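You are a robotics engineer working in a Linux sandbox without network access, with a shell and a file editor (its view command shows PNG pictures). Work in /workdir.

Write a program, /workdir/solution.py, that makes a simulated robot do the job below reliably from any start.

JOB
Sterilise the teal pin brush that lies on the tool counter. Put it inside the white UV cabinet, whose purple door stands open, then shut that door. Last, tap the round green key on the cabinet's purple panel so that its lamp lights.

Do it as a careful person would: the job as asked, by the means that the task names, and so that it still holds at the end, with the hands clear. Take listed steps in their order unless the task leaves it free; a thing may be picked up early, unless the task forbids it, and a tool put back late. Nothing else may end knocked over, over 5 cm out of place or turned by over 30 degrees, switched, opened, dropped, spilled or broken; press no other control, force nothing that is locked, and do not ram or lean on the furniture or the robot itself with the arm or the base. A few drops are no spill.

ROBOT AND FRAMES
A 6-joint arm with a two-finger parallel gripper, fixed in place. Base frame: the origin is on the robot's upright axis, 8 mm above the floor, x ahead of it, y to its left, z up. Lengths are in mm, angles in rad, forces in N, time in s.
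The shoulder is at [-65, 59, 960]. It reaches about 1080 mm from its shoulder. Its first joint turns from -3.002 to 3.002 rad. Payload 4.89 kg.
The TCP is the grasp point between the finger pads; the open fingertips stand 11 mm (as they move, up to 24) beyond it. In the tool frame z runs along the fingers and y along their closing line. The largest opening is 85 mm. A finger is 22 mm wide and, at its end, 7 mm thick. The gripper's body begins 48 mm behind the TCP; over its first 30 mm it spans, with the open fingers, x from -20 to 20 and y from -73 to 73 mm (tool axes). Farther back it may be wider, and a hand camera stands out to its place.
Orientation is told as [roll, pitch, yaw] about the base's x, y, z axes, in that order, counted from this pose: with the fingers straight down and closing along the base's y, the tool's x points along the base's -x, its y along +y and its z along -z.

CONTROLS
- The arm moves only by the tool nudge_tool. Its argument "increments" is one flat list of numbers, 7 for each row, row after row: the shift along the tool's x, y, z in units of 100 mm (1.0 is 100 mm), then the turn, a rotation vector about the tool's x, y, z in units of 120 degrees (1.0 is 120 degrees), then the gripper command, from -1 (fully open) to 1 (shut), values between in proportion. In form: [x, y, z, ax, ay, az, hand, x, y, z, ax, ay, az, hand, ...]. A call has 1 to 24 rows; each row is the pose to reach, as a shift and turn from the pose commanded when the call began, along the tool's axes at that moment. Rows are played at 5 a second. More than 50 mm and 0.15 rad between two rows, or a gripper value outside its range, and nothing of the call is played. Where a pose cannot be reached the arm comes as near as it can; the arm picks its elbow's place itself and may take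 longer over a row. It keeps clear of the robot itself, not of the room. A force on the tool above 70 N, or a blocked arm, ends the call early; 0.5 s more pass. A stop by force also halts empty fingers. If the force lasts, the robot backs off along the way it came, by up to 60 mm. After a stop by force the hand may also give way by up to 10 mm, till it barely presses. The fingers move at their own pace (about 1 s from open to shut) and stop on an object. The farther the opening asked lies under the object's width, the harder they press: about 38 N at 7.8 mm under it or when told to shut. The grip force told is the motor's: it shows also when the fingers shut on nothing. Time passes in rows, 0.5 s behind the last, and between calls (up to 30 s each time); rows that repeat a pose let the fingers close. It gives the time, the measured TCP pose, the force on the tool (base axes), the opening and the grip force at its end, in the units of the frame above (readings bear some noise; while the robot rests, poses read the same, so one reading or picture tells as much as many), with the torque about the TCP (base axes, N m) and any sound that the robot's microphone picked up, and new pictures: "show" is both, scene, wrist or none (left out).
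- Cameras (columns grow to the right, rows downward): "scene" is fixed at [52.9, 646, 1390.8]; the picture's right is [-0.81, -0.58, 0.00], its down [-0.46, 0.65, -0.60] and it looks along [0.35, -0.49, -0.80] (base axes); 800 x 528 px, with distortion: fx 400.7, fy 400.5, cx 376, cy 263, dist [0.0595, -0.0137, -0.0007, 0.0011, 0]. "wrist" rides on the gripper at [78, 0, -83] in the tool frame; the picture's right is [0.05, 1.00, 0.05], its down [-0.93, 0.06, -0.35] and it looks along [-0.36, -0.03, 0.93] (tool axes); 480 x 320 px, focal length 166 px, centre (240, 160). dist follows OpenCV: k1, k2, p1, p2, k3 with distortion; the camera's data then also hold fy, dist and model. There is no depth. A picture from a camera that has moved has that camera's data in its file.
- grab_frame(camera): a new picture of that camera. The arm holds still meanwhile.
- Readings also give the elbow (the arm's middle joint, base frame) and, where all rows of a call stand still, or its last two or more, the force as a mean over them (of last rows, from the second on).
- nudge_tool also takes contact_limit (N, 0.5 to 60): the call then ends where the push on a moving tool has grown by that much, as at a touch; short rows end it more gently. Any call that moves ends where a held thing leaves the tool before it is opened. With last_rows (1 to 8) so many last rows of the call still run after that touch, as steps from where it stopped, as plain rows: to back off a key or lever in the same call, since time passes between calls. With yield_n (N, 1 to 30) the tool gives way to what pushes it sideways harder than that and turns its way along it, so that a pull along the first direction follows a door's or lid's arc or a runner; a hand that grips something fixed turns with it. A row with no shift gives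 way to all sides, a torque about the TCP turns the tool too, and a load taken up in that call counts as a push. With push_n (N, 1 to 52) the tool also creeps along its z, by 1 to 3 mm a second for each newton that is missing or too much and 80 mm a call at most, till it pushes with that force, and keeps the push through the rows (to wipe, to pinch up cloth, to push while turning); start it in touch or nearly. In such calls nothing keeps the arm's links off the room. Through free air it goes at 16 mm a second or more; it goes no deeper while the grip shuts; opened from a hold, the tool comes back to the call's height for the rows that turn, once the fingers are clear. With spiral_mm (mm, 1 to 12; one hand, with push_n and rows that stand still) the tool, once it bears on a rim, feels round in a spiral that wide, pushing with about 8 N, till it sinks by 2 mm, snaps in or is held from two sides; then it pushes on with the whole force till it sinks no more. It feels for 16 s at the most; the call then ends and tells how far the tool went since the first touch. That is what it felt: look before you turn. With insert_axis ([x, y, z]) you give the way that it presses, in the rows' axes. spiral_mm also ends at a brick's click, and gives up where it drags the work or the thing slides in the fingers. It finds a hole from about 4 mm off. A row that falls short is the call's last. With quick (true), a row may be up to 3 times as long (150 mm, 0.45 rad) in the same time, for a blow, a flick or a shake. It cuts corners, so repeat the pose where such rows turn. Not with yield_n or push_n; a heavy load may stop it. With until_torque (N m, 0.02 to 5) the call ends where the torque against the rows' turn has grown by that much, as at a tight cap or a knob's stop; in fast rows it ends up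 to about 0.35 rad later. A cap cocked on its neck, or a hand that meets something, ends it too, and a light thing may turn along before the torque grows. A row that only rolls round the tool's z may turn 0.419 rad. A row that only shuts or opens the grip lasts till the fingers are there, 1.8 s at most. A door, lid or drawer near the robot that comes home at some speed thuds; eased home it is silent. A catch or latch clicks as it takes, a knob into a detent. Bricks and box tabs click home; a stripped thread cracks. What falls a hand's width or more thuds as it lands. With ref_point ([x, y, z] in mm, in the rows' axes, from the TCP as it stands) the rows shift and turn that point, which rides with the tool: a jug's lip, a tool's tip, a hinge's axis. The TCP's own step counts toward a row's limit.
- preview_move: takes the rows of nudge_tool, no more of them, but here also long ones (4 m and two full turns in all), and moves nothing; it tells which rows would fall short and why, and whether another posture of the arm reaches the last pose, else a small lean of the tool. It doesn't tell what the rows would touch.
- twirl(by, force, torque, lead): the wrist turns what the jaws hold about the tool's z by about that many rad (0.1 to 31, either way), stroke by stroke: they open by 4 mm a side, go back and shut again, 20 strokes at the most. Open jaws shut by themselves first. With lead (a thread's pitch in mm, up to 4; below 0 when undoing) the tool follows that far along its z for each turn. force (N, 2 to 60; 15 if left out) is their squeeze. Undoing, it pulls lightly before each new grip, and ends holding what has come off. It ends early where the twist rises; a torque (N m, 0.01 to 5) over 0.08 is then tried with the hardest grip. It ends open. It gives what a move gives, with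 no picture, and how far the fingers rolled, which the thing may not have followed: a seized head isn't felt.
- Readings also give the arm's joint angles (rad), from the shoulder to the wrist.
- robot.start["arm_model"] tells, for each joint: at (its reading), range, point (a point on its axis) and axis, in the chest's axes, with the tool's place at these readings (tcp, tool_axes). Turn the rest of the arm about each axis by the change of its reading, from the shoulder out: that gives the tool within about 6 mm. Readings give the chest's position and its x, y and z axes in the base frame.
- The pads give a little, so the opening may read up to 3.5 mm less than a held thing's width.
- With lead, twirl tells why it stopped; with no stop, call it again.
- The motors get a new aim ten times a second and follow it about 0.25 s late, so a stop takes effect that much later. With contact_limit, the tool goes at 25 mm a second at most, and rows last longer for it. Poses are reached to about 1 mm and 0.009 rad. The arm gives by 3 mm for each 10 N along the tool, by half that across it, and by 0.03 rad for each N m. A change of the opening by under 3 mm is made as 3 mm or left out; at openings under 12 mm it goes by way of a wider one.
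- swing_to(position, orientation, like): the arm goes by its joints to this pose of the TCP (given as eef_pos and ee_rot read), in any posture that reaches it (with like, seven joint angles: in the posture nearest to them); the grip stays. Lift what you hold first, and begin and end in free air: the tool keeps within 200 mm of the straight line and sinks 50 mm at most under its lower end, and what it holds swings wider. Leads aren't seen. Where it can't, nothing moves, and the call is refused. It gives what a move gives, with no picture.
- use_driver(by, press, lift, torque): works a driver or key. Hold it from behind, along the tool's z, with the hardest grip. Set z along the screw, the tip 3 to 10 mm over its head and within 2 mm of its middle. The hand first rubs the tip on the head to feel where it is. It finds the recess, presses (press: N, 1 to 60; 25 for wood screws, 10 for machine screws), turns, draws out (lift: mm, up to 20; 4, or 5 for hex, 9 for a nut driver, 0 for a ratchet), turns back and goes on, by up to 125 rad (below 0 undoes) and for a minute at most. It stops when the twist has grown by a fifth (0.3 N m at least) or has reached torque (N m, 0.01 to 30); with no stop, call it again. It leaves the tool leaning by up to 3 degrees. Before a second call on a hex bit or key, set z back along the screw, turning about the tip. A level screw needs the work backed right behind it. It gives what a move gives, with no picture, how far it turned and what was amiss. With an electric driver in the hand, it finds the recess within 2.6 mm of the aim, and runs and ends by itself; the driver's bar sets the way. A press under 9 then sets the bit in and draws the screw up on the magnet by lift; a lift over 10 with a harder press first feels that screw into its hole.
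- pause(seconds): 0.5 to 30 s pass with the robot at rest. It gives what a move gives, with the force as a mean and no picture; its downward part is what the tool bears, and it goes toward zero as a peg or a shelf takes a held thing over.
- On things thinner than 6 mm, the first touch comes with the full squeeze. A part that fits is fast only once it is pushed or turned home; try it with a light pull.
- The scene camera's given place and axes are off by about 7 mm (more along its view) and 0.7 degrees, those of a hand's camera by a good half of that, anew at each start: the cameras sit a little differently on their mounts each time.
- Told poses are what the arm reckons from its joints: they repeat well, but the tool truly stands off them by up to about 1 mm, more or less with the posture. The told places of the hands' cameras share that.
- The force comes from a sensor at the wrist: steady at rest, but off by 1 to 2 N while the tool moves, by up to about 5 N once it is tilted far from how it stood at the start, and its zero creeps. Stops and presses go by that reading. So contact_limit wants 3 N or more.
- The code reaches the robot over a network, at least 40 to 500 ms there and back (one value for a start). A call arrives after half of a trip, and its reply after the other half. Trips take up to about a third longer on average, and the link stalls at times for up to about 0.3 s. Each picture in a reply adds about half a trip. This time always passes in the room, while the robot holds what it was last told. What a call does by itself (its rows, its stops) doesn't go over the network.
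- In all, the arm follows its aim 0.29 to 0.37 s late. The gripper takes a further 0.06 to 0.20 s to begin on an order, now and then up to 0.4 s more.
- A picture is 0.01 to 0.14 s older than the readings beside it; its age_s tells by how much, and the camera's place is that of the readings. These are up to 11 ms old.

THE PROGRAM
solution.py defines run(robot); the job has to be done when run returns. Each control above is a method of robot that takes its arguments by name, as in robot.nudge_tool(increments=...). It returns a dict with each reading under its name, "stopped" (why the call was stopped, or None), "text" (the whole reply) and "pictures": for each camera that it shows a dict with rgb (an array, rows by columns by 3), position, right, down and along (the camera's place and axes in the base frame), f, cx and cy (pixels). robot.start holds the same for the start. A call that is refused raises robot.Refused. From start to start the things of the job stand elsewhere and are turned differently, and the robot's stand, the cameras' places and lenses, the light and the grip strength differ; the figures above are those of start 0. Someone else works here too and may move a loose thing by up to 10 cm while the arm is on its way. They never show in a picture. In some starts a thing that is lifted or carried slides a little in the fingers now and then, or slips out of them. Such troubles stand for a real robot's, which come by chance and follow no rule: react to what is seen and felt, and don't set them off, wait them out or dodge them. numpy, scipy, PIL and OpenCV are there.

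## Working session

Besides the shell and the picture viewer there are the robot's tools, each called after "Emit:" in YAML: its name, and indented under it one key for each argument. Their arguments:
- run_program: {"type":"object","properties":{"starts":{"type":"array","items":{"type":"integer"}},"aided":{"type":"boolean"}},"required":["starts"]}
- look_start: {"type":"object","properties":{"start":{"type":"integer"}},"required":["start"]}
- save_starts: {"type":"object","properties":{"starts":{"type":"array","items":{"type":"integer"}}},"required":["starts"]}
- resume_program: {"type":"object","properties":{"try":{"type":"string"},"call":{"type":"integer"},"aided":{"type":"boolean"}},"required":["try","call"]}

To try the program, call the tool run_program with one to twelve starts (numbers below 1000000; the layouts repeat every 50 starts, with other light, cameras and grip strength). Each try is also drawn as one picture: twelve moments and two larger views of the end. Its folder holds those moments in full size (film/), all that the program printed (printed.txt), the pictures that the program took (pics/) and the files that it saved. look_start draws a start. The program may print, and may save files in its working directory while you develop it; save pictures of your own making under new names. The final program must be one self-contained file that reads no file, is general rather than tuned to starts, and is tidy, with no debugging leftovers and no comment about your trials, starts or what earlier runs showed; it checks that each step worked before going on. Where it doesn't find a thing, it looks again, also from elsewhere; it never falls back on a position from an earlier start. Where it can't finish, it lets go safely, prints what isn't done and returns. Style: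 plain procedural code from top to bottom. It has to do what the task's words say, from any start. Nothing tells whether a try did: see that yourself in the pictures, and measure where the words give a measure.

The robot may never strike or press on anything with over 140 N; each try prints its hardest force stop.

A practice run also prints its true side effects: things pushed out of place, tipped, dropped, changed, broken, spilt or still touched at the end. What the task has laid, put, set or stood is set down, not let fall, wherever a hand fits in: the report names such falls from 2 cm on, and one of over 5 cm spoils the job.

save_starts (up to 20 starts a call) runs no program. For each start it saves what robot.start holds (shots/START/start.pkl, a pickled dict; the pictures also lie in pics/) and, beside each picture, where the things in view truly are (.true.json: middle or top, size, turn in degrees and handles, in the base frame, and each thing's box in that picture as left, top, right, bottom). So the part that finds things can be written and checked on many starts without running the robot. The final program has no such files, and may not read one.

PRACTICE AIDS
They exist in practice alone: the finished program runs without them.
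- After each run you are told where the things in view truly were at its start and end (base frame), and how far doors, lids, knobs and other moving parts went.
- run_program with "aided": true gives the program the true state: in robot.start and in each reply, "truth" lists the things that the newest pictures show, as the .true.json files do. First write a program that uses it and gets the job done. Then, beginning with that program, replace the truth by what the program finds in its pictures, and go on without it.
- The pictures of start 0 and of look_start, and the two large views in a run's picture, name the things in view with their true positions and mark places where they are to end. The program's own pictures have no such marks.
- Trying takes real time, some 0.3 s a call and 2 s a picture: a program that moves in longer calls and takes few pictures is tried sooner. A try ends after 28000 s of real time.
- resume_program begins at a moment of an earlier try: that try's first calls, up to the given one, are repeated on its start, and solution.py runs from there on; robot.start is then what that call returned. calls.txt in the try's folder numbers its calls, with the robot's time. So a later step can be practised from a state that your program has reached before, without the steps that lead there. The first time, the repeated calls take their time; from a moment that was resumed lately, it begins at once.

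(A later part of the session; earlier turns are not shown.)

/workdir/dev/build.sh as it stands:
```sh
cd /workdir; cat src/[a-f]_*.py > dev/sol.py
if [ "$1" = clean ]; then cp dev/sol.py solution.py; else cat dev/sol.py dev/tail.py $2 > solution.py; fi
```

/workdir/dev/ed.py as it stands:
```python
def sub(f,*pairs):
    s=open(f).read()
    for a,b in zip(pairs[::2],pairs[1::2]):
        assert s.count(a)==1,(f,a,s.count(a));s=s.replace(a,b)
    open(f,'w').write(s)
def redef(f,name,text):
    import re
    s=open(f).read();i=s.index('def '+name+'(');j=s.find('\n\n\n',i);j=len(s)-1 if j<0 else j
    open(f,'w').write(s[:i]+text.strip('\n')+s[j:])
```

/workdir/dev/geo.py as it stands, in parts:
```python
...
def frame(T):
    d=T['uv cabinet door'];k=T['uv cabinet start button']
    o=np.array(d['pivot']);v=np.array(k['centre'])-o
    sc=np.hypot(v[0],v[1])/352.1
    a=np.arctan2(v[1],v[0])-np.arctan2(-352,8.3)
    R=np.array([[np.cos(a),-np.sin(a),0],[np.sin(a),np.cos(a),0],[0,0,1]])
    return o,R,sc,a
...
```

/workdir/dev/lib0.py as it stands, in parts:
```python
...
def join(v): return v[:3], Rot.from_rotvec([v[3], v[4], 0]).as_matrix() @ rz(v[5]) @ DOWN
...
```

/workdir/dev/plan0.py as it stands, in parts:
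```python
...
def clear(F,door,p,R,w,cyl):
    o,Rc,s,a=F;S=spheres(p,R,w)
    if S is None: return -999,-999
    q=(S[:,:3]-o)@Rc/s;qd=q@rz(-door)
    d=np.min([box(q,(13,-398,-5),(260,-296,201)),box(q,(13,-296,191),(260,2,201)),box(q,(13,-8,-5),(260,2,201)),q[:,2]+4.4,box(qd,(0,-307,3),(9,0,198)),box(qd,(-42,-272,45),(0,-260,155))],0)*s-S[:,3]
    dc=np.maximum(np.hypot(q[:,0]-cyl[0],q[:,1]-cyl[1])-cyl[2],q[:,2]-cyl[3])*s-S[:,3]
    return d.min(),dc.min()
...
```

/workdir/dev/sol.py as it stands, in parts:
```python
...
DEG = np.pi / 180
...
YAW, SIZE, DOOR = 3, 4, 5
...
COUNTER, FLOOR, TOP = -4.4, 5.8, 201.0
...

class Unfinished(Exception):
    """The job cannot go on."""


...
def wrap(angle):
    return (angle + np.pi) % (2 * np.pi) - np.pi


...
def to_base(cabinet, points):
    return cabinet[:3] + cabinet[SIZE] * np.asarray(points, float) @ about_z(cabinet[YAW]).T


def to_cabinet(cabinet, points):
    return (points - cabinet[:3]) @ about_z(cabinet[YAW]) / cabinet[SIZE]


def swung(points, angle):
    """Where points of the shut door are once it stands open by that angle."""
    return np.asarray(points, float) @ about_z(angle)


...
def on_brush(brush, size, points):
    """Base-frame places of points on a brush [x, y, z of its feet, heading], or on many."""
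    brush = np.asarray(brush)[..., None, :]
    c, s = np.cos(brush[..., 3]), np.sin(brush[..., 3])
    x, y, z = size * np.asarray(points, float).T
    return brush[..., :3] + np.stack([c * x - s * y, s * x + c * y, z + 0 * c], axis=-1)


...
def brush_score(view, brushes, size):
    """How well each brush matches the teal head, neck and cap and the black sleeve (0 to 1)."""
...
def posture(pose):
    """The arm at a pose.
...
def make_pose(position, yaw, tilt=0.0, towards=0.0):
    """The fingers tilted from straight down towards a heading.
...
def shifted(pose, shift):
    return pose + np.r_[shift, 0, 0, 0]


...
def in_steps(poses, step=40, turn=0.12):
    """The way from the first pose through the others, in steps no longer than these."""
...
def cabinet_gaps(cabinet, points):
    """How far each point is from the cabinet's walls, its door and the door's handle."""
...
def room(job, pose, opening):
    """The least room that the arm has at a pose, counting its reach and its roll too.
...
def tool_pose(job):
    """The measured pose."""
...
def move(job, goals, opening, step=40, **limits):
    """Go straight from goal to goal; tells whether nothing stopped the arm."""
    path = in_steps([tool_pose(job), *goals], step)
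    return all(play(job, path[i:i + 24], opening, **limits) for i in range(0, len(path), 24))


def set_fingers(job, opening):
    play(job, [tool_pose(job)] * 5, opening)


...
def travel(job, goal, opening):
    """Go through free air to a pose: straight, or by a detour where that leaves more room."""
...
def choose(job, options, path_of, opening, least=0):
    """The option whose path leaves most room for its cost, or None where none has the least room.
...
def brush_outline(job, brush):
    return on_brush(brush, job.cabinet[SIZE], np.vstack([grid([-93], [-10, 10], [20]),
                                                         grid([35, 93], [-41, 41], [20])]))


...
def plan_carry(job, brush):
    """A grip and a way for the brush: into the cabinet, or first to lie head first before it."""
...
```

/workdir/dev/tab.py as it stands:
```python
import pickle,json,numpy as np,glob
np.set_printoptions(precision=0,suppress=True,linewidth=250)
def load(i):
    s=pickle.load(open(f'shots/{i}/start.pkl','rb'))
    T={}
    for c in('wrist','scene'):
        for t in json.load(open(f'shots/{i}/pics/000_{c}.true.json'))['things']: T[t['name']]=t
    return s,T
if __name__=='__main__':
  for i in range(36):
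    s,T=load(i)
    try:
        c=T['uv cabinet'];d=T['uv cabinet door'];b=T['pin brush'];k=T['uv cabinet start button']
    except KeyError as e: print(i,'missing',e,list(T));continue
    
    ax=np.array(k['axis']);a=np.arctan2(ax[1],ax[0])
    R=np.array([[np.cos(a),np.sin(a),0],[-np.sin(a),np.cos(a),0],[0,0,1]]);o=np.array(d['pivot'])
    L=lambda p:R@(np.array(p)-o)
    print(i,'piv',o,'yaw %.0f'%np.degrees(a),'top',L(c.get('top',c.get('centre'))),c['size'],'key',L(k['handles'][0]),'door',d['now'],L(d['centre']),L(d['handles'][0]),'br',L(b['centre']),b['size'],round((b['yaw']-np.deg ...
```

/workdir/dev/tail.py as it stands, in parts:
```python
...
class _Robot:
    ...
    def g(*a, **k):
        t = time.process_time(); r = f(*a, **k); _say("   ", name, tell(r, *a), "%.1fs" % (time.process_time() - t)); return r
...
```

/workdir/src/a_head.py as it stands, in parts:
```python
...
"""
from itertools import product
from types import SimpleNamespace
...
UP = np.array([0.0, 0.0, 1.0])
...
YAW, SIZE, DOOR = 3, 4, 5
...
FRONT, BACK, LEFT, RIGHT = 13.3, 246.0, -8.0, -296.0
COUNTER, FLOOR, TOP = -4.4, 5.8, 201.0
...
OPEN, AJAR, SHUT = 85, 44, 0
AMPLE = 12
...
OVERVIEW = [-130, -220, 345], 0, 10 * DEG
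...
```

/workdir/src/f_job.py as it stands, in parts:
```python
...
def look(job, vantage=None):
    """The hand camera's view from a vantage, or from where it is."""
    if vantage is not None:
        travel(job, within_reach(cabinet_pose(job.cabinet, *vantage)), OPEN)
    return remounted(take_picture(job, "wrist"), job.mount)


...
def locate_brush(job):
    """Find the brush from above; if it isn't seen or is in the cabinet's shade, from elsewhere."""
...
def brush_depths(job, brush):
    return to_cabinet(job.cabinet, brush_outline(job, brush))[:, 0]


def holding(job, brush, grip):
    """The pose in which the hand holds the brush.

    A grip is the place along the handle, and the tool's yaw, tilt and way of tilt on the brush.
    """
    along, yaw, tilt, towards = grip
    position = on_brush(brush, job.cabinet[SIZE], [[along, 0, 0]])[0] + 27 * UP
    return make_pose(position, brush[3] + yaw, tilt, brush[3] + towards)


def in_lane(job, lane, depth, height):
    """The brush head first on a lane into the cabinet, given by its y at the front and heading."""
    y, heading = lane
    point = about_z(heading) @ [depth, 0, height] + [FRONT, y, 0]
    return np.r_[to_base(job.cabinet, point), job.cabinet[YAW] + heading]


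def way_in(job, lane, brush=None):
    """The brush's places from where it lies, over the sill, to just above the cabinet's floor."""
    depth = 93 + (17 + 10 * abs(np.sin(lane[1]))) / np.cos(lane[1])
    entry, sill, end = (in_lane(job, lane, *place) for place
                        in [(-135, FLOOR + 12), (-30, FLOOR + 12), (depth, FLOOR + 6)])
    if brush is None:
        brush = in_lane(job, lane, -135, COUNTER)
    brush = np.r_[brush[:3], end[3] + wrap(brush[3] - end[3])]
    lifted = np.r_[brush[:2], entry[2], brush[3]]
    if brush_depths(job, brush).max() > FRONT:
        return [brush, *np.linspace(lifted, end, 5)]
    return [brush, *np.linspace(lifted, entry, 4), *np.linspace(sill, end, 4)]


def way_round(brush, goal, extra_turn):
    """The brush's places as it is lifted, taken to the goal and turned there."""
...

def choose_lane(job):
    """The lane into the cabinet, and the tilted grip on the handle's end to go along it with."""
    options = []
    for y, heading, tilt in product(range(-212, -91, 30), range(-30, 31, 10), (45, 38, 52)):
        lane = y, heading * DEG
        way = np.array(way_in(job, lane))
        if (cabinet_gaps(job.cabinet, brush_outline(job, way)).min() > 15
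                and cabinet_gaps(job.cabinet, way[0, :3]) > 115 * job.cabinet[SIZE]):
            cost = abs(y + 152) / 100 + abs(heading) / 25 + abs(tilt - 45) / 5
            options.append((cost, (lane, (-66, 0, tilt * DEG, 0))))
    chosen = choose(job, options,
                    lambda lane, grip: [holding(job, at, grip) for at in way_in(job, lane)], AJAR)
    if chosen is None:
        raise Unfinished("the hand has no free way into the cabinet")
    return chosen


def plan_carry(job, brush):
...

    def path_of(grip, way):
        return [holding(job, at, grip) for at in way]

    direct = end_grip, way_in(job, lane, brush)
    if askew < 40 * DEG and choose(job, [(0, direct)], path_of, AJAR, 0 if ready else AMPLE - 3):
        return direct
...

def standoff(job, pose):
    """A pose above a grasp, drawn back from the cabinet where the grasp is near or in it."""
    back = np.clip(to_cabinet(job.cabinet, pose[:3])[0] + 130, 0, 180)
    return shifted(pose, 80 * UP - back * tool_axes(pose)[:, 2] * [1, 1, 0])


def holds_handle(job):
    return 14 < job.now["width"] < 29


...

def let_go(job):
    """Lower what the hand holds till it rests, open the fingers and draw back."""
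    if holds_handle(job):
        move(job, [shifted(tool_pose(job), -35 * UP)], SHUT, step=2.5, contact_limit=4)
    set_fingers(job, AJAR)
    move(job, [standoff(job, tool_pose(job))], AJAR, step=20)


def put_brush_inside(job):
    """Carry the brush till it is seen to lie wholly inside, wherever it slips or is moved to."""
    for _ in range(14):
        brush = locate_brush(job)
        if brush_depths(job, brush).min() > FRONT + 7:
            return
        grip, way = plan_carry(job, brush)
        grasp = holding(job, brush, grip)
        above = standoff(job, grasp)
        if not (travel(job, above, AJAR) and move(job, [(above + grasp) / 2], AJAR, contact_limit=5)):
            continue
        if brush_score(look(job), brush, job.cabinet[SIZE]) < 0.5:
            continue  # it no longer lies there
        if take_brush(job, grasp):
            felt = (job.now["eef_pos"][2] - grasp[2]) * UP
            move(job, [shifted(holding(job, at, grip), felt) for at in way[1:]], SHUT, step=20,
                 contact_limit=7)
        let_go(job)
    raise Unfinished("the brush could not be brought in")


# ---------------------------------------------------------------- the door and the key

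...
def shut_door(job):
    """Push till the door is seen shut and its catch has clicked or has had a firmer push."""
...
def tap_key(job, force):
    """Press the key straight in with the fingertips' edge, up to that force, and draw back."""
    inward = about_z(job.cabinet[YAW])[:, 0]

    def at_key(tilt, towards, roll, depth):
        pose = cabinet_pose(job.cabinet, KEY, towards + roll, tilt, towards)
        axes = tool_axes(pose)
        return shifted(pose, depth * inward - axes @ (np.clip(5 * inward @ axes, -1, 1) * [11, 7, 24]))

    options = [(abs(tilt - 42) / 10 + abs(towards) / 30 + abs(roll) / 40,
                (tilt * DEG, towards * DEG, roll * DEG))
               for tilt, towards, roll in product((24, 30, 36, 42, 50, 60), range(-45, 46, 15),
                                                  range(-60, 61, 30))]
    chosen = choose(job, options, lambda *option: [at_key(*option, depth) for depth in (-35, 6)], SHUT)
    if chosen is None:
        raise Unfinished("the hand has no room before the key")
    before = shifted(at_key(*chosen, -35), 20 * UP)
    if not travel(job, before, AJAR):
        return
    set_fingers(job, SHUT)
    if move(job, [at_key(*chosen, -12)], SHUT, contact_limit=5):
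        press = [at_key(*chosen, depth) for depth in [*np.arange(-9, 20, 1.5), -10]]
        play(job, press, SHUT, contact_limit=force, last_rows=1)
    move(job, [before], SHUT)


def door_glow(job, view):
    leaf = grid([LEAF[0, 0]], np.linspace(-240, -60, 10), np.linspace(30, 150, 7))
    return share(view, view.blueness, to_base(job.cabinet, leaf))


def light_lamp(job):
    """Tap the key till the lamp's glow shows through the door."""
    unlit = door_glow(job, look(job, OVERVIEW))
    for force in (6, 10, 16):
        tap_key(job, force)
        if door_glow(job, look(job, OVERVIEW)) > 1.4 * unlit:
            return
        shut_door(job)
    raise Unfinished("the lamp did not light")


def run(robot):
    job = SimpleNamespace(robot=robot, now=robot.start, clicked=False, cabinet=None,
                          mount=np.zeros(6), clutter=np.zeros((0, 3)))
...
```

```bash
cd /workdir && grep -v "PIC\|preview" runs/013_start59/tell.txt | cut -c1-190
```

```text
    spot_cabinet [ 76.5 758.8 813.7] yaw 96.0 size 0.960 door 100.0 0.2s
2 t6 measure_cabinet>fly_over [ 307.4  579.9 1290.1] miss 1 F1 w 85.3 
    spot_cabinet [ 62.  668.7 802.1] yaw 96.0 size 0.960 door 100.0 0.2s
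4 t9 look>travel [-129.2 -220.4  344.3] miss 1 F1 w 85.3 
6 t11 measure_cabinet>look_twice [-132.9 -174.4  345.3] miss 1 F1 w 85.3 
    spot_cabinet [ 63.4 670.1 814.8] yaw 96.0 size 0.960 door 100.0 0.2s
8 t15 look>travel [-159.9 -299.5  329.4] miss 1 F1 w 85.3 
10 t17 measure_cabinet>look_twice [-204.6 -290.2  329.1] miss 0 F1 w 85.3 
12 t23 look>travel [-149.4 -170.   319.7] miss 1 F1 w 85.3 
14 t27 look>travel [-110.6 -199.5  230.6] miss 1 F3 w 85.3 
    fit_cabinet ('[ 61.2 651.6 839.5] yaw 96.2 size 0.939 door 92.9', '[1.  3.2 1.6][ 0.1 -0.1 -0.1]') 0.4s
    find_clutter 12 right 0 0.1s
    find_clutter 8 right 0 0.1s
16 t31 look>travel [-130.1 -221.8  343.6] miss 2 F1 w 85.3 
    fit_cabinet ('[ 61.2 651.6 839.5] yaw 96.2 size 0.939 door 92.8', '[ 0. -0.  0.][ 0. -0. -0.]') 0.1s
    find_brush [ -88.5 -173.3   -4.4] h -147 score 0.82 0.1s
    choose [[-152.0, 0.0], [-66.0, 0.0, 0.79, 0.0]] room 13 0.0s
    choose [[-18.0, 0.0, 0.0, 0.0]] room 13 0.0s
20 t38 put_brush_inside>travel [ -72.9 -164.3  109.7] miss 1 F1 w 44.3 
21 t40 put_brush_inside [ -72.6 -164.2  106.5] miss 37 F1 w 44.3 STOP stopped in row 1: the force on the tool changed by as much as was asked; the commanded pose now lies on the ro
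22 t46 look>travel [-131.2 -219.3  346.2] miss 2 F1 w 85.3 
23 t47 look>travel [-129.7 -219.9  344.6] miss 0 F1 w 85.3 
    fit_cabinet ('[ 61.  652.2 839.5] yaw 96.1 size 0.939 door 92.8', '[-0.  0. -0.][ 0. -0.  0.]') 0.1s
    find_brush [ -88.8 -173.2   -4.4] h -146 score 0.83 0.1s
    choose [[-152.0, 0.0], [-66.0, 0.0, 0.79, 0.0]] room 13 0.0s
    choose [[-18.0, 0.0, 0.0, 0.0]] room 13 0.0s
27 t54 put_brush_inside>travel [ -73.4 -162.8  109.1] miss 1 F0 w 43.9 
28 t56 put_brush_inside [ -73.9 -162.5  101.6] miss 33 F1 w 43.9 STOP stopped in row 1: the force on the tool changed by as much as was asked; the commanded pose now lies on the ro
29 t62 look>travel [-129.1 -220.2  345.7] miss 1 F1 w 85.3 
30 t63 look>travel [-130.4 -220.7  344.5] miss 1 F1 w 85.3 
    fit_cabinet ('[ 59.9 652.8 839.5] yaw 96.0 size 0.939 door 92.6', '[0. 0. 0.][ 0. -0. -0.]') 0.1s
    find_brush [ -89.2 -173.8   -4.4] h -146 score 0.83 0.1s
    choose [[-152.0, 0.0], [-66.0, 0.0, 0.79, 0.0]] room 13 0.0s
    choose [[-18.0, 0.0, 0.0, 0.0]] room 13 0.0s
34 t71 put_brush_inside>travel [ -72.3 -163.4  109.5] miss 2 F0 w 43.9 
35 t72 put_brush_inside [ -72.6 -163.5  100.2] miss 31 F2 w 43.9 STOP stopped in row 2: the force on the tool changed by as much as was asked; the commanded pose now lies on the ro
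36 t78 look>travel [-128.  -220.2  344.5] miss 2 F1 w 85.0 
37 t80 look>travel [-129.6 -220.1  345.8] miss 1 F1 w 85.0 
    fit_cabinet ('[ 60.1 654.9 839.5] yaw 95.7 size 0.939 door 92.6', '[-0.  0.  0.][ 0. -0. -0.]') 0.1s
    find_brush [ -90.6 -174.6   -4.4] h -146 score 0.83 0.1s
    choose [[-152.0, 0.0], [-66.0, 0.0, 0.79, 0.0]] room 13 0.0s
    choose [[-18.0, 0.0, 0.0, 0.0]] room 13 0.0s
41 t87 put_brush_inside>travel [ -76.5 -165.5  108.6] miss 1 F0 w 44.6 
42 t89 put_brush_inside [ -76.  -164.7   95.6] miss 27 F1 w 44.6 STOP stopped in row 1: the force on the tool changed by as much as was asked; the commanded pose now lies on the ro
43 t94 look>travel [-128.7 -219.6  345.5] miss 1 F1 w 85.0 
    fit_cabinet ('[ 59.4 656.1 839.5] yaw 95.6 size 0.939 door 92.6', '[-0.  0. -0.][ 0. -0.  0.]') 0.1s
    find_brush [ -91.9 -175.4   -4.4] h -146 score 0.82 0.1s
    choose [[-152.0, 0.0], [-66.0, 0.0, 0.79, 0.0]] room 13 0.0s
    choose [[-18.0, 0.0, 0.0, 0.0]] room 13 0.0s
47 t102 put_brush_inside>travel [ -76.6 -165.5  109.4] miss 0 F0 w 44.6 
48 t104 put_brush_inside [ -76.3 -165.8   95.9] miss 27 F0 w 44.6 STOP stopped in row 1: the force on the tool changed by as much as was asked; the commanded pose now lies on the ro
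49 t109 look>travel [-129.1 -219.2  345.3] miss 1 F1 w 85.0 
    fit_cabinet ('[ 59.4 656.5 839.5] yaw 95.6 size 0.939 door 92.7', '[ 0.  0. -0.][ 0. -0.  0.]') 0.1s
    find_brush [ -92.1 -175.5   -4.4] h -146 score 0.82 0.1s
    choose [[-152.0, 0.0], [-66.0, 0.0, 0.79, 0.0]] room 13 0.0s
    choose [[-18.0, 0.0, 0.0, 0.0]] room 13 0.0s
53 t117 put_brush_inside>travel [ -77.8 -165.2  108.9] miss 1 F0 w 44.6 
54 t119 put_brush_inside [ -77.4 -165.8   92.3] miss 24 F1 w 44.6 STOP stopped in row 1: the force on the tool changed by as much as was asked; the commanded pose now lies on the ro
55 t124 look>travel [-129.6 -218.8  345.4] miss 1 F1 w 85.0 
    fit_cabinet ('[ 59.1 657.3 839.5] yaw 95.4 size 0.939 door 92.7', '[ 0. -0. -0.][0. 0. 0.]') 0.1s
    find_brush [ -92.4 -176.    -4.4] h -146 score 0.82 0.1s
    choose [[-152.0, 0.0], [-66.0, 0.0, 0.79, 0.0]] room 13 0.0s
    choose [[-18.0, 0.0, 0.0, 0.0]] room 13 0.0s
59 t132 put_brush_inside>travel [ -78.2 -165.7  108.9] miss 1 F0 w 44.6 
60 t134 put_brush_inside [ -77.6 -166.3   91.3] miss 23 F1 w 44.6 STOP stopped in row 1: the force on the tool changed by as much as was asked; the commanded pose now lies on the ro
61 t139 look>travel [-128.6 -220.4  344.4] miss 1 F1 w 85.0 
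    fit_cabinet ('[ 58.6 657.9 839.5] yaw 95.3 size 0.939 door 92.5', '[ 0.  0. -0.][ 0. -0.  0.]') 0.1s
    find_brush [ -92.9 -176.4   -4.4] h -145 score 0.82 0.1s
    choose [[-152.0, 0.0], [-66.0, 0.0, 0.79, 0.0]] room 13 0.0s
    choose [[-18.0, 0.0, 0.0, 0.0]] room 13 0.0s
65 t147 put_brush_inside>travel [ -77.9 -167.7  108.7] miss 2 F0 w 44.6 
66 t149 put_brush_inside [ -78.3 -166.    67.7] miss 1 F0 w 44.6 
68 t153 put_brush_inside>take_brush [ -78.4 -165.9   33. ] miss 0 F0 w 44.6 
69 t155 put_brush_inside>take_brush [ -78.  -166.3   21.3] miss 11 F1 w 44.6 STOP stopped in row 6: the force on the tool changed by as much as was asked; the commanded pose now lies on the 
70 t156 put_brush_inside>take_brush [ -78.1 -166.2   25.6] miss 0 F0 w 44.6 
71 t159 take_brush>set_fingers [ -78.  -166.3   25.9] miss 0 F1 w 19.4 
72 t166 put_brush_inside [-138.9 -146.5   41.4] miss 1 F1 w 19.4 
73 t168 put_brush_inside [-139.3 -151.6   33.1] miss 1 F1 w 19.4 
74 t170 put_brush_inside>let_go [-138.7 -152.    26.3] miss 29 F1 w 19.4 STOP stopped in row 5: the force on the tool changed by as much as was asked; the commanded pose now lies on the ro
75 t173 let_go>set_fingers [-138.6 -151.9   26.3] miss 0 F0 w 44.3 
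76 t175 put_brush_inside>let_go [-139.  -151.6  111.4] miss 0 F1 w 44.3 
77 t177 look>travel [-129.6 -220.3  344.9] miss 0 F2 w 85.0 
    fit_cabinet ('[ 58.2 658.6 839.5] yaw 95.2 size 0.939 door 92.2', '[-0. -0.  0.][0. 0. 0.]') 0.1s
    find_brush [-122.7 -154.7   -4.4] h 0 score 0.90 0.1s
    choose [[-152.0, 0.0], [-66.0, 0.0, 0.79, 0.0]] room 13 0.0s
    choose [[-66.0, 0.0, 0.79, 0.0]] room 13 0.0s
81 t181 put_brush_inside>travel [-188.2 -153.4  109.9] miss 2 F3 w 43.9 
82 t184 put_brush_inside [-188.2 -155.4   66.2] miss 1 F3 w 43.9 
84 t188 put_brush_inside>take_brush [-188.5 -155.2   32.9] miss 0 F3 w 43.9 
85 t190 put_brush_inside>take_brush [-188.7 -155.4   22.9] miss 13 F2 w 43.9 STOP stopped in row 6: the force on the tool changed by as much as was asked; the commanded pose now lies on the 
86 t191 put_brush_inside>take_brush [-188.5 -155.7   27.3] miss 1 F3 w 43.9 
87 t194 take_brush>set_fingers [-188.6 -155.8   27.3] miss 0 F3 w 20.2 
88 t205 put_brush_inside [  56.7 -151.2   43. ] miss 1 F3 w 20.2 
89 t207 put_brush_inside>let_go [  56.7 -151.3   37.5] miss 30 F3 w 20.2 STOP stopped in row 5: the force on the tool changed by as much as was asked; the commanded pose now lies on the ro
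90 t210 let_go>set_fingers [  56.7 -151.3   37.5] miss 0 F3 w 44.3 
91 t212 put_brush_inside>let_go [ -78.  -152.3  122.9] miss 1 F3 w 44.3 
92 t216 look>travel [-128.8 -219.1  344.5] miss 1 F1 w 85.3 
    fit_cabinet ('[ 58.5 657.6 839.5] yaw 95.4 size 0.939 door 92.5', '[-0. -0. -0.][ 0.  0. -0.]') 0.1s
    find_brush [ 127.  -152.3    5.8] h 1 score 0.57 0.1s
94 t220 look>travel [ -70.5 -150.2  130.7] miss 1 F2 w 85.3 
    find_brush [ 129.  -152.6    5.8] h 0 score 0.73 0.0s
96 t223 look>travel [-129.6 -221.3  345.6] miss 1 F1 w 85.3 
    fit_cabinet ('[ 58.4 658.  839.5] yaw 95.3 size 0.939 door 92.4', '[-0.  0.  0.][ 0. -0.  0.]') 0.1s
    choose [235, 0.0] room 12 0.0s
99 t226 push_door>travel [-234.2   40.2  251.6] miss 1 F0 w 44.3 
100 t229 push_door>set_fingers [-233.8   39.8  251.8] miss 1 F1 w 0.0 
101 t232 shut_door>push_door [-233.6   40.1  194.2] miss 0 F0 w 0.0 
102 t248 shut_door>push_door [ -28.3 -234.3  191.8] miss 2 F0 w 0.0 
103 t251 shut_door>push_door [  -9.1 -234.3  193.6] miss 10 F0 w 0.0 STOP heard: click stopped in row 10: the force on the tool changed by as much as was asked; the commanded pose now lies o
104 t252 shut_door>push_door [ -30.  -235.7  258.1] miss 1 F1 w 0.0 
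105 t254 look>travel [-130.6 -219.8  344.3] miss 1 F1 w 85.3 
    fit_cabinet ('[ 57.9 659.1 839.5] yaw 95.2 size 0.939 door 0.3', '[-0. -0.  0.][0. 0. 0.]') 0.1s
107 t256 look>travel [-129.9 -219.9  345.6] miss 1 F1 w 85.3 
    door_glow 32.887245 0.0s
    choose [0.73, 0.26, 0.0] room 24 0.0s
111 t260 tap_key>travel [ -59.6 -352.    90.3] miss 1 F3 w 43.9 
112 t263 tap_key>set_fingers [ -59.5 -351.9   90.1] miss 0 F3 w 0.0 
113 t266 light_lamp>tap_key [ -35.8 -352.2   68.2] miss 1 F3 w 0.0 
114 t271 light_lamp>tap_key [ -44.4 -350.5   68.2] miss 10 F3 w 0.0  a touch in row 16; it went on from row 21 heard: click
115 t272 light_lamp>tap_key [ -60.8 -352.2   89.7] miss 1 F3 w 0.0 
116 t274 look>travel [-129.8 -221.2  346. ] miss 2 F1 w 85.3 
    door_glow 100.677315 0.0s
```

```bash
cd /workdir && python3 - <<'EOF'
import sys; sys.path.insert(0,'dev')
from ed import *
f='src/f_job.py'
s=open(f).read()
i=s.index('def standoff(');j=s.index('def holds_handle(')
so=s[i:j];s=s[:i]+s[j:]
s=s.replace('def choose_lane(job):',so+'''def hand_path(job, grip, way):
    """The hand's poses as it comes to the brush, carries it along a way and leaves it."""
    first, *between, last = (holding(job, at, grip) for at in way)
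    return [*np.linspace(standoff(job, first), first, 3), *between,
            *np.linspace(last, standoff(job, last), 3)]


def choose_lane(job):''')
open(f,'w').write(s)
sub(f,'''    chosen = choose(job, options,
                    lambda lane, grip: [holding(job, at, grip) for at in way_in(job, lane)], AJAR)
''','''    chosen = choose(job, options, lambda lane, grip: hand_path(job, grip, way_in(job, lane)), AJAR)
''',
'''
    def path_of(grip, way):
        return [holding(job, at, grip) for at in way]

''','''    path_of = partial(hand_path, job)
''',
'''depth in [*np.arange(-9, 20, 1.5), -10]]''','''depth in [*np.linspace(-9, 8 + force, 15), -10]]''')
redef(f,'light_lamp','''
def light_lamp(job):
    """Tap the key, ever more firmly, till the lamp's glow shows through the door."""
    unlit = door_glow(job, look(job, OVERVIEW))
    for force in (4, 7, 12, 20):
        job.clicked = False
        tap_key(job, force)
        if door_glow(job, look(job, OVERVIEW)) > 1.4 * unlit:
            return
        if job.clicked:
            shut_door(job)
    raise Unfinished("the lamp did not light")
''')
sub('src/a_head.py','from itertools','from functools import partial\nfrom itertools')
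EOF
sh dev/build.sh; python3 dev/t4.py | cut -d'|' -f1-5 | sed 's/chk [^|]*//'; nproc
```

```text
0 | lane -152 0 45 r11 0.0s | grip -66 0 45 0 turn 14 r11 0.0s | [235.   0.] r12 | [0.73 0.26 0.  ] r23 
1 | lane -152 0 45 r13 0.0s | grip -18 0 0 0 turn -137 r13 0.0s | [235.   0.] r12 | [0.73 0.26 0.  ] r27 
2 | lane -152 0 45 r13 0.0s | grip -18 0 0 0 turn -148 r13 0.0s | [235.   0.] r12 | [0.73 0.26 0.  ] r28 
3 | lane -152 0 45 r13 0.0s | grip -18 0 0 0 turn 119 r13 0.0s | [235.   0.] r12 | [0.73 0.26 0.  ] r24 
4 | lane -152 0 45 r13 0.0s | grip -66 0 45 0 turn -37 r13 0.0s | [235.   0.] r12 | [0.73 0.26 0.  ] r28 
5 | lane -152 0 45 r13 0.0s | grip -18 0 0 0 turn 67 r13 0.0s | [235.   0.] r12 | [0.73 0.26 0.  ] r28 
6 | lane -152 0 45 r13 0.0s | grip -18 180 0 0 turn -166 r13 0.0s | [235.   0.] r12 | [0.73 0.26 0.  ] r25 
7 | lane -152 0 45 r13 0.0s | grip -18 0 0 0 turn -4 r13 0.0s | [235.   0.] r12 | [0.73 0.26 0.  ] r27 
8 | lane -152 0 45 r13 0.0s | grip -18 0 0 0 turn -147 r13 0.0s | [235.   0.] r12 | [0.73 0.26 0.  ] r24 
9 | lane -152 0 45 r13 0.0s | grip -18 0 15 180 turn 146 r13 0.1s | [235.   0.] r12 | [0.73 0.26 0.  ] r24 
10 | lane -152 0 45 r12 0.0s | grip -18 0 0 0 turn -26 r13 0.0s | [235.   0.] r12 | [0.73 0.26 0.  ] r24 
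11 | lane -152 0 45 r13 0.0s | grip -18 0 0 0 turn -89 r13 0.0s | [235.   0.] r12 | [0.73 0.26 0.  ] r24 
12 | lane -122 -10 45 r13 0.0s | grip -18 0 0 0 turn -78 r13 0.0s | [235.   0.] r12 | [0.73 0.26 0.  ] r24 
13 | lane -152 0 45 r13 0.0s | grip 10 0 0 0 turn -109 r13 0.0s | [235.   0.] r12 | [0.73 0.26 0.  ] r24 
14 | lane -152 0 45 r13 0.0s | grip -18 0 0 0 turn -20 r13 0.0s | [235.   0.] r12 | [ 0.73 -0.26  1.05] r14 
15 | lane -152 0 45 r10 0.1s | grip -18 0 0 0 turn 161 r13 0.0s | [235.   0.] r12 | [0.73 0.26 0.  ] r23 
16 | lane -152 0 45 r13 0.0s | grip -18 0 0 0 turn 53 r13 0.0s | [235.   0.] r12 | [0.73 0.26 0.  ] r28 
17 | lane -152 0 45 r13 0.0s | grip -18 0 0 0 turn 82 r13 0.0s | [235.   0.] r12 | [0.73 0.26 0.  ] r26 
18 | lane -152 0 45 r13 0.0s | grip -18 0 0 0 turn -80 r13 0.0s | [235.   0.] r12 | [0.73 0.26 0.  ] r25 
19 | lane -152 0 45 r13 0.0s | grip -18 0 0 0 turn 66 r13 0.0s | [235.   0.] r12 | [0.73 0.26 0.  ] r28 
20 | lane -152 0 45 r13 0.0s | grip -18 0 0 0 turn -71 r13 0.0s | [235.   0.] r12 | [0.73 0.26 0.  ] r25 
21 | lane -152 0 45 r13 0.0s | grip -18 0 0 0 turn 89 r13 0.0s | [235.   0.] r12 | [0.73 0.26 0.  ] r27 
22 | lane -152 0 45 r13 0.0s | grip -18 0 0 0 turn 101 r13 0.0s | [235.   0.] r12 | [0.73 0.26 0.  ] r28 
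23 | lane -152 0 45 r11 0.1s | grip -18 180 0 0 turn -160 r13 0.0s | [235.   0.] r12 | [0.73 0.26 0.  ] r23 
24 | lane -152 0 45 r12 0.0s | grip -18 0 0 0 turn -65 r13 0.0s | [235.   0.] r12 | [0.73 0.26 0.  ] r24 
25 | lane -152 0 45 r13 0.0s | grip -18 180 0 0 turn 57 r13 0.0s | [235.   0.] r12 | [0.73 0.26 0.  ] r25 
26 | lane -152 0 45 r13 0.0s | grip -18 0 0 0 turn -86 r13 0.0s | [235.   0.] r12 | [0.73 0.26 0.  ] r27 
27 | lane -152 0 45 r11 0.1s | grip -18 180 0 0 turn 108 r13 0.0s | [235.   0.] r12 | [0.73 0.26 0.  ] r23 
28 | lane -152 0 45 r13 0.0s | grip -18 0 0 0 turn 133 r13 0.0s | [235.   0.] r12 | [0.73 0.26 0.  ] r27 
29 | lane -152 -10 38 r12 0.1s | grip -18 0 0 0 turn 35 r13 0.0s | [235.   0.] r12 | [ 1.05 -0.52 -1.05] r10 
30 | lane -152 0 45 r13 0.0s | grip -66 0 45 0 turn 34 r14 0.0s | [235.   0.] r12 | [0.73 0.26 0.  ] r26 
31 | lane -152 0 45 r13 0.0s | grip -66 0 45 0 turn -6 r13 0.0s | [235.   0.] r12 | [0.73 0.26 0.  ] r24 
32 | lane -152 0 45 r13 0.0s | grip -66 0 45 0 turn -33 r13 0.0s | [235.   0.] r12 | [0.73 0.26 0.  ] r24 
33 | lane -152 0 45 r13 0.0s | grip -18 0 0 0 turn -107 r13 0.0s | [235.   0.] r12 | [0.73 0.26 0.  ] r28 
34 | lane -152 0 45 r13 0.0s | grip -18 0 0 0 turn -94 r13 0.0s | [235.   0.] r12 | [0.73 0.26 0.  ] r24 
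35 | lane -152 0 45 r13 0.0s | grip -18 0 0 0 turn -141 r13 0.0s | [235.   0.] r12 | [0.73 0.26 0.  ] r27 
2
```

```bash
cd /workdir && cat > dev/t11.py <<'EOF'
from geo import load,frame
import time,sys
import sol
from sol import *
np.set_printoptions(precision=2,suppress=True)
old=sol.choose;rec=[]
class Stop(Exception): pass
def ch(job,options,path_of,opening,least=0):
    t=time.time();c=old(job,options,path_of,opening,least)
    rec.append((c,None if c is None else min(room(job,p,opening) for p in in_steps(path_of(*c),10,.05)),time.time()-t));return c
sol.choose=ch
def stop(*a): raise Stop
sol.travel=stop;sol.in_reach=lambda *a:True
rng=np.random.default_rng(int(sys.argv[1]));n=bad=0
for i in range(36):
  s,T=load(i);o,R,sc,a=frame(T)
  if len(sys.argv)>2:
      t=np.r_[o,a,sc,0];print(i,'robot in cab',to_cabinet(t,np.zeros(3)).round()*[sc,1,1],'yaw %.0f sc %.2f'%(a/DEG,sc),'brush',to_cabinet(t,np.array(T['pin brush']['centre'])).round());continue
  for k in range(10):
    true=np.r_[o+rng.uniform(-1,1,3)*[35,35,30],a+rng.uniform(-3,3)*DEG,rng.uniform(.92,1.06),min(rng.uniform(90,115),105)*DEG]
    job=SimpleNamespace(now=s,cabinet=true,clutter=np.zeros((0,3)))
    bottle=rng.random()<.1
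    if bottle: job.clutter=to_base(true,[[-227+31*np.cos(t),-375+31*np.sin(t),200] for t in np.arange(0,6.3,.4)])
    while 1:
        L=[rng.uniform(-260,-20),rng.uniform(-390,-20),COUNTER];h=rng.uniform(-np.pi,np.pi)
        brush=np.r_[to_base(true,L),true[YAW]+h];O=to_cabinet(true,brush_outline(job,brush))
        if O[:,0].max()<5 and O[:,0].min()>-290 and O[:,1].min()>-420 and swung(O,-true[DOOR])[:,0].min()>15 and not(bottle and np.hypot(*(np.vstack([O[:,:2],L[:2]])-[-227,-375]).T).min()<60): break
    out=[f'{i} {np.round(L[:2])} {h/DEG:.0f} b{int(bottle)}'];low=0;n+=1
    try:
        rec.clear();g,w=plan_carry(job,brush);(l,gg),r,t=rec[0]
        out.append('lane %d %.0f %.0f r%.0f %.1fs'%(l[0],l[1]/DEG,gg[2]/DEG,r,t))
        out.append('grip %d %.0f %.0f %.0f turn %.0f r%.0f %.1fs'%(g[0],g[1]/DEG,g[2]/DEG,g[3]/DEG,(w[-1][3]-w[0][3])/DEG,*rec[-1][1:]))
        low|=min(r,rec[-1][1])<5
    except Unfinished as x: out.append(str(x));low=2
    for f in(push_door,tap_key):
        try: f(job,4)
        except Stop: out.append('%s r%.0f'%(np.array(rec[-1][0]),rec[-1][1]));low|=rec[-1][1]<5
        except Unfinished as x: out.append(str(x));low=2
        job.cabinet[5]=0
    bad+=low>1
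    if low: print(' | '.join(out))
print(n,bad)
EOF
python3 dev/t11.py 0 x; time python3 dev/t11.py 0
```

```text
0 robot in cab [-612.15 -571.   -898.  ] yaw 5 sc 0.91 brush [-120. -118.   11.]
1 robot in cab [-701.31 -344.   -917.  ] yaw -47 sc 1.01 brush [-140. -344.   13.]
2 robot in cab [-615.82 -529.   -900.  ] yaw -52 sc 1.04 brush [-134. -167.   11.]
3 robot in cab [-600.37 -493.   -903.  ] yaw -44 sc 0.94 brush [-152. -200.   13.]
4 robot in cab [-615.83  225.   -908.  ] yaw 51 sc 1.03 brush [-159. -279.   13.]
5 robot in cab [-611.55 -517.   -898.  ] yaw -49 sc 1.03 brush [-174. -139.   11.]
6 robot in cab [-604.26  415.   -915.  ] yaw 50 sc 0.95 brush [-141. -338.   11.]
7 robot in cab [-764.11 -383.   -904.  ] yaw -2 sc 1.01 brush [-185. -334.   12.]
8 robot in cab [-546.74 -701.   -904.  ] yaw -46 sc 0.93 brush [-189. -300.   11.]
9 robot in cab [-642.1  141.  -906. ] yaw 96 sc 0.93 brush [ -88. -172.   13.]
10 robot in cab [-625.19 -590.   -894.  ] yaw -48 sc 0.91 brush [-189. -269.   13.]
11 robot in cab [-661.36 -482.   -910.  ] yaw -90 sc 0.93 brush [-152. -191.   12.]
12 robot in cab [-583.72 -367.   -910.  ] yaw -47 sc 0.93 brush [-159. -241.   11.]
13 robot in cab [-617.32 -579.   -902.  ] yaw -47 sc 0.94 brush [ -71. -128.   11.]
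14 robot in cab [-701.54 -359.   -905.  ] yaw -87 sc 1.01 brush [-192. -189.   13.]
15 robot in cab [-511.43  436.   -909.  ] yaw 47 sc 0.90 brush [-128. -101.   12.]
16 robot in cab [-609.55 -554.   -908.  ] yaw -91 sc 1.04 brush [-136. -244.   13.]
17 robot in cab [-586.41 -551.   -904.  ] yaw -49 sc 1.00 brush [-230. -212.   11.]
18 robot in cab [-567.28  370.   -904.  ] yaw 89 sc 0.95 brush [ -88. -234.   13.]
19 robot in cab [-653.47 -464.   -899.  ] yaw -45 sc 1.04 brush [-184. -152.   12.]
20 robot in cab [-583.7 -528.  -899. ] yaw 1 sc 0.95 brush [-178. -180.   11.]
21 robot in cab [-611.08 -522.   -914.  ] yaw -87 sc 1.03 brush [-154. -169.   13.]
22 robot in cab [-703.49 -276.   -912.  ] yaw 4 sc 1.04 brush [-160. -154.   13.]
23 robot in cab [-554.64  355.   -900.  ] yaw 0 sc 0.91 brush [-137. -289.   11.]
24 robot in cab [-617.12 -609.   -913.  ] yaw -50 sc 0.92 brush [-158. -193.   13.]
25 robot in cab [-656.59 -456.   -911.  ] yaw -41 sc 0.95 brush [-192.  -91.   13.]
26 robot in cab [-676.8 -326.  -907. ] yaw 4 sc 1.02 brush [-110. -247.   12.]
27 robot in cab [-659.17 -542.   -903.  ] yaw -39 sc 0.91 brush [-168. -315.   12.]
28 robot in cab [-678.53 -410.   -912.  ] yaw -44 sc 1.01 brush [-162. -207.   11.]
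29 robot in cab [-647.27   63.   -915.  ] yaw -46 sc 1.01 brush [-148. -101.   12.]
30 robot in cab [-535.27 -594.   -906.  ] yaw -48 sc 1.00 brush [-184. -144.   11.]
31 robot in cab [-624.57 -577.   -899.  ] yaw -40 sc 0.92 brush [-140. -157.   13.]
32 robot in cab [-668.28 -481.   -900.  ] yaw 3 sc 0.94 brush [-145. -113.   12.]
33 robot in cab [-643.85 -475.   -910.  ] yaw -45 sc 1.03 brush [-126. -312.   12.]
34 robot in cab [-747.25 -479.   -914.  ] yaw -46 sc 0.95 brush [-217. -214.   12.]
35 robot in cab [-656.71 -485.   -910.  ] yaw -0 sc 1.02 brush [-211. -166.   11.]
0 0
3 [-212. -155.] 104 b1 | lane -122 -10 45 r13 0.1s | grip -18 0 15 180 turn -114 r13 0.1s | [235.   0.] r12 | [0.42 0.26 0.  ] r5
12 [-183.  -38.] 174 b0 | lane -152 -20 38 r3 0.2s | grip -18 180 15 225 turn 166 r9 4.1s | [235.   0.] r12 | [0.73 0.   0.  ] r12
12 [-129.  -94.] -91 b0 | the hand has no free way into the cabinet | [235.   0.] r12 | [0.73 0.26 0.  ] r28
12 [-231. -101.] -98 b0 | lane -152 -20 38 r1 0.2s | grip -18 180 0 0 turn 78 r13 0.0s | [235.   0.] r12 | [0.73 0.26 0.  ] r22
13 [ -96. -208.] 116 b1 | lane -152 -10 45 r4 0.2s | grip -18 0 0 0 turn -126 r12 0.0s | [235.   0.] r12 | [1.05 0.79 0.  ] r13
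14 [-148. -150.] -58 b1 | lane -122 0 45 r13 0.0s | grip -18 0 0 0 turn 58 r13 0.0s | [235.   0.] r12 | [ 0.42 -0.26  0.  ] r2
19 [-132.  -57.] -10 b0 | the hand has no room to take the brush | [235.   0.] r12 | [0.73 0.26 0.  ] r24
24 [-119. -261.] 91 b1 | lane -152 -10 38 r-0 0.2s | grip -18 0 0 0 turn -101 r11 0.0s | [235.   0.] r12 | [0.87 0.79 0.  ] r11
29 [-183. -272.] 179 b0 | lane -122 -10 38 r1 0.2s | grip 10 0 0 0 turn 171 r13 0.1s | [235.   0.] r12 | [0.52 0.26 0.  ] r14
29 [-151. -232.] 148 b0 | lane -152 -20 38 r2 0.2s | grip -18 180 0 0 turn -168 r13 0.0s | [235.   0.] r12 | [0.52 0.   0.52] r16
29 [-155. -253.] -149 b0 | the hand has no free way into the cabinet | [235.   0.] r12 | [ 0.63 -0.26  1.05] r15
30 [-117. -214.] -161 b1 | lane -122 -10 45 r13 0.1s | grip -18 180 0 0 turn 151 r12 0.0s | [235.   0.] r12 | [ 0.42 -0.26  0.  ] r4
360 3
real	1m47.286s
user	1m47.427s
sys	0m0.044s
```

```bash
cd /workdir && cat > dev/t12.py <<'EOF'
from geo import load,frame
import sol,sys
from sol import *
np.set_printoptions(precision=2,suppress=True)
for i,dx,dy in((12,-30,0),(12,-30,25),(12,0,30),(29,-30,0),(29,-30,30),(29,0,30),(29,-30,-30)):
    s,T=load(i);o,R,sc,a=frame(T);true=np.r_[o+[dx,dy,0],a,sc,T['uv cabinet door']['now']*DEG]
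    job=SimpleNamespace(now=s,cabinet=true,clutter=np.zeros((0,3)));res=[]
    for y,h,tilt in product(range(-212,-91,30),range(-40,41,10),(45,38,52,32)):
        lane=y,h*DEG;way=np.array(way_in(job,lane))
        g=cabinet_gaps(job.cabinet,brush_outline(job,way)).min();g2=cabinet_gaps(job.cabinet,way[0,:3])/sc
        if g<8 or g2<110: continue
        P=hand_path(job,(-66,0,tilt*DEG,0),way)
        r=[room(job,p,AJAR) for p in P];sp=[posture(p).spare for p in P]
        res.append((round(min(r)),int(np.argmin(r)),round(min(sp)),int(np.argmin(sp)),y,h,tilt,round(g)))
    print(i,dx,dy,sorted(res)[::-1][:4])
EOF
python3 dev/t12.py
```

```text
12 -30 0 [(13, 2, 15, 2, -152, -20, 45, 22), (8, 10, 23, 2, -152, -20, 38, 22), (-2, 10, 7, 2, -122, -10, 32, 22), (-2, 2, 12, 2, -152, -20, 52, 22)]
12 -30 25 [(13, 2, 16, 2, -152, -20, 45, 22), (8, 10, 24, 2, -152, -20, 38, 22), (-2, 10, 6, 2, -122, -10, 32, 22), (-2, 2, 14, 2, -152, -20, 52, 22)]
12 0 30 [(13, 2, 48, 2, -152, -20, 45, 22), (13, 2, 15, 2, -122, -10, 45, 22), (8, 10, 56, 2, -152, -20, 38, 22), (8, 10, 24, 2, -122, -10, 38, 22)]
29 -30 0 [(-5, 2, -5, 2, -152, -10, 32, 24), (-11, 2, 51, 0, -152, -20, 32, 24), (-12, 7, 32, 2, -152, -20, 38, 24), (-14, 7, 2, 2, -152, -20, 45, 24)]
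29 -30 30 [(-12, 7, 5, 2, -152, -20, 38, 24), (-12, 2, 34, 2, -152, -20, 32, 24), (-15, 0, -15, 0, -152, -10, 32, 24), (-18, 0, -18, 0, -152, -10, 45, 24)]
29 0 30 [(8, 0, 8, 0, -152, -10, 38, 24), (0, 10, 23, 0, -152, -10, 32, 24), (0, 10, 2, 2, -182, -10, 32, 24), (-1, 2, -1, 2, -152, -10, 45, 24)]
29 -30 -30 [(0, 10, 6, 3, -152, -10, 32, 24), (-10, 2, 58, 0, -152, -20, 32, 24), (-10, 0, -10, 0, -182, -10, 32, 24), (-12, 7, 43, 0, -152, -20, 38, 24)]
```

```bash
cd /workdir && python3 - <<'EOF'
import sys; sys.path.insert(0,'dev')
from ed import *
f='src/f_job.py'
redef(f,'holding','''
def holding(job, brush, grip):
    """The pose in which the hand holds the brush."""
    position = on_brush(brush, job.cabinet[SIZE], [[grip.along, grip.aside, 0]])[0] + 27 * UP
    return make_pose(position, brush[3] + grip.yaw * DEG, grip.tilt * DEG,
                     brush[3] + grip.towards * DEG)
''')
redef(f,'way_in','''
def way_in(job, lane, brush=None):
    """The brush's places from where it lies, over the sill, to just above the cabinet's floor."""
    sin, cos = np.sin(lane[1]), np.cos(lane[1])
    before, entry, sill, end = (in_lane(job, lane, *place) for place in [
        (-122 / cos, COUNTER), (-122 / cos, FLOOR + 12), (-30, FLOOR + 12),
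        (93 + (17 + 10 * abs(sin)) / cos, FLOOR + 6)])
    brush = before if brush is None else np.r_[brush[:3], end[3] + wrap(brush[3] - end[3])]
    lifted = np.r_[brush[:2], entry[2], brush[3]]
    if brush_depths(job, brush).max() > FRONT:
        return [brush, *np.linspace(lifted, end, 5)]
    return [brush, *np.linspace(lifted, entry, 4), *np.linspace(sill, end, 4)]
''')
sub(f,'(lane, (-66, 0, tilt * DEG, 0))','(lane, Grip(-66, 0, 0, tilt, 0, AJAR))')
redef(f,'plan_carry','''
def plan_carry(job, brush, blocked):
    """A grip and a way for the brush: into the cabinet, or first to lie head first before it.

    Grips on the way to which the hand was blocked are shunned.
    """
    lane, end_grip = choose_lane(job)
    before = way_in(job, lane)[0]
    askew = abs(wrap(brush[3] - before[3]))
    ready = (brush_depths(job, brush).max() > FRONT
             or np.linalg.norm(brush[:2] - before[:2]) < 25 and askew < 10 * DEG)
    path_of = partial(hand_path, job)
    direct = end_grip, way_in(job, lane, brush)
    if (askew < 40 * DEG and (ready or end_grip not in blocked)
            and choose(job, [(0, direct)], path_of, AJAR, 0 if ready else AMPLE - 3)):
        return direct
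    leans = [(0, 0), *product([15], range(0, 360, 45)), *product([30, 45], (0, 180))]
    by_handle = [Grip(along, 0, yaw, *lean, AJAR)
                 for along, yaw, lean in product((-18, 10, -45, -70), (0, 180), leans)]
    by_head = [Grip(64, aside, yaw, tilt, 90, OPEN)
               for aside, yaw, tilt in product((-29, 29), (-90, 90), (0, -15, 15, -30, 30))]
    for grips, least in ((by_handle, 5), (by_head, 5), (by_handle, 0)):
        options = [(abs(grip.along + 18) / 30 + grip.yaw / 900 + abs(grip.tilt) / 15
                    + min(abs(extra) / 20, 1.5) + 5 * blocked.count(grip),
                    (grip, way_round(brush, before, extra * DEG)))
                   for grip, extra in product(grips, (0, -25, 25, -360, 360))]
        chosen = choose(job, options, path_of, grips[0].opening, least)
        if chosen is not None:
            return chosen
    raise Unfinished("the hand has no room to take the brush")
''')
redef(f,'holds_handle','''
def holds_brush(job):
    return job.now["finger_force"] > 5 and job.now["width"] > 14
''')
redef(f,'take_brush','''
def take_brush(job, grasp, opening):
    """Feel down to the surface astride the brush and shut the fingers; tells if they hold it."""
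    if not move(job, [shifted(grasp, 8 * UP)], opening, contact_limit=5):
        return False
    if not move(job, [shifted(grasp, -18 * UP)], opening, step=3, contact_limit=4):
        grasp = shifted(grasp, (job.now["eef_pos"][2] + opening / 10 - grasp[2]) * UP)
    move(job, [grasp], opening)
    set_fingers(job, SHUT)
    return holds_brush(job) and 15 < opening - job.now["width"] < 37
''')
redef(f,'let_go','''
def let_go(job):
    """Lower what the hand holds till it rests, open the fingers and draw back."""
    if holds_brush(job):
        move(job, [shifted(tool_pose(job), -35 * UP)], SHUT, step=2.5, contact_limit=4)
    opening = AJAR if job.now["width"] < AJAR + 3 else OPEN
    set_fingers(job, opening)
    move(job, [standoff(job, tool_pose(job))], opening, step=20)
''')
redef(f,'put_brush_inside','''
def put_brush_inside(job):
    """Carry the brush till it is seen to lie wholly inside, wherever it slips or is moved to."""
    blocked = []
    for _ in range(14):
        brush = locate_brush(job)
        if brush_depths(job, brush).min() > FRONT + 7:
            return
        grip, way = plan_carry(job, brush, blocked)
        grasp = holding(job, brush, grip)
        above = standoff(job, grasp)
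        if not (travel(job, above, grip.opening)
                and move(job, [(above + grasp) / 2], grip.opening, contact_limit=5)):
            blocked.append(grip)
        elif brush_score(look(job), brush, job.cabinet[SIZE]) > 0.5:  # it still lies there
            if take_brush(job, grasp, grip.opening):
                felt = (job.now["eef_pos"][2] - grasp[2]) * UP
                move(job, [shifted(holding(job, at, grip), felt) for at in way[1:]], SHUT, step=20,
                     contact_limit=7)
            let_go(job)
    raise Unfinished("the brush could not be brought in")
''')
sub(f,'if holds_handle(job):\n            let_go','if holds_brush(job):\n            let_go')
sub('src/a_head.py','from functools','from collections import namedtuple\nfrom functools',
'''

class Unfinished''','''
# A grip on the brush: its place there, the tool's yaw, tilt and way of tilt against the brush's
# heading (in degrees), and the opening to come with.
Grip = namedtuple("Grip", "along aside yaw tilt towards opening")


class Unfinished''')
for t in('dev/t11.py','dev/t4.py'):
    sub(t,'plan_carry(job,brush)','plan_carry(job,brush,[])','gg[2]/DEG','gg.tilt','g[0],g[1]/DEG,g[2]/DEG,g[3]/DEG','g[0],g[2],g[3],g[4]')
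EOF
sh dev/build.sh; grep -h "finger_force\|^width" -r runs/013_start54/calls.txt | head -5; head -c 1500 runs/013_start54/calls.txt; ls runs/013_start54
```

```text
1 0.1 s grab_frame
2 5.0 s nudge_tool
3 5.1 s grab_frame
4 7.0 s nudge_tool
5 7.1 s grab_frame
6 8.3 s nudge_tool
7 8.4 s grab_frame
8 11.7 s nudge_tool
9 11.8 s grab_frame
10 13.1 s nudge_tool
11 13.2 s grab_frame
12 18.5 s nudge_tool
13 18.6 s grab_frame
14 21.6 s nudge_tool
15 21.6 s grab_frame
16 24.6 s nudge_tool
17 24.7 s grab_frame
18 25.0 s preview_move
19 25.2 s preview_move
20 27.6 s nudge_tool
21 30.0 s nudge_tool
22 30.1 s grab_frame
23 32.2 s nudge_tool
24 34.0 s nudge_tool
25 35.0 s nudge_tool
26 37.6 s nudge_tool
27 42.4 s nudge_tool
28 44.8 s nudge_tool
29 46.6 s nudge_tool
30 48.8 s nudge_tool
31 48.9 s grab_frame
32 49.4 s preview_move
33 49.5 s preview_move
34 51.9 s nudge_tool
35 54.3 s nudge_tool
36 54.4 s grab_frame
37 56.5 s nudge_tool
38 58.4 s nudge_tool
39 59.4 s nudge_tool
40 61.9 s nudge_tool
41 64.5 s nudge_tool
42 67.0 s nudge_tool
43 68.8 s nudge_tool
44 71.2 s nudge_tool
45 71.3 s grab_frame
46 71.6 s preview_move
47 71.7 s preview_move
48 73.9 s nudge_tool
49 76.3 s nudge_tool
50 76.4 s grab_frame
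51 78.6 s nudge_tool
52 80.4 s nudge_tool
53 81.3 s nudge_tool
54 83.9 s nudge_tool
55 100.0 s nudge_tool
56 101.7 s nudge_tool
57 103.9 s nudge_tool
58 106.3 s nudge_tool
59 108.5 s nudge_tool
60 108.6 s grab_frame
61 111.0 s nudge_tool
62 111.1 s grab_frame
63 113.5 s nudge_tool
64 113.6 s grab_frame
65 113.8 s preview_move
66 116.2 s nudge_tool
67 118.8 s nudge_tool
68 121.8 s nudge_tool
69 138.7 s nudge_tool
70 141.3 s nudge_tool
71 142.7 s nudgecalls.txt
film
film.png
pics
printed.txt
solution.py
state.pkl
tell.txtTraceback (most recent call last):
  File "<stdin>", line 103, in <module>
  File "/workdir/dev/ed.py", line 4, in sub
    assert s.count(a)==1,(f,a,s.count(a));s=s.replace(a,b)
           ^^^^^^^^^^^^^
AssertionError: ('src/a_head.py', '\n\nclass Unfinished', 0)
```

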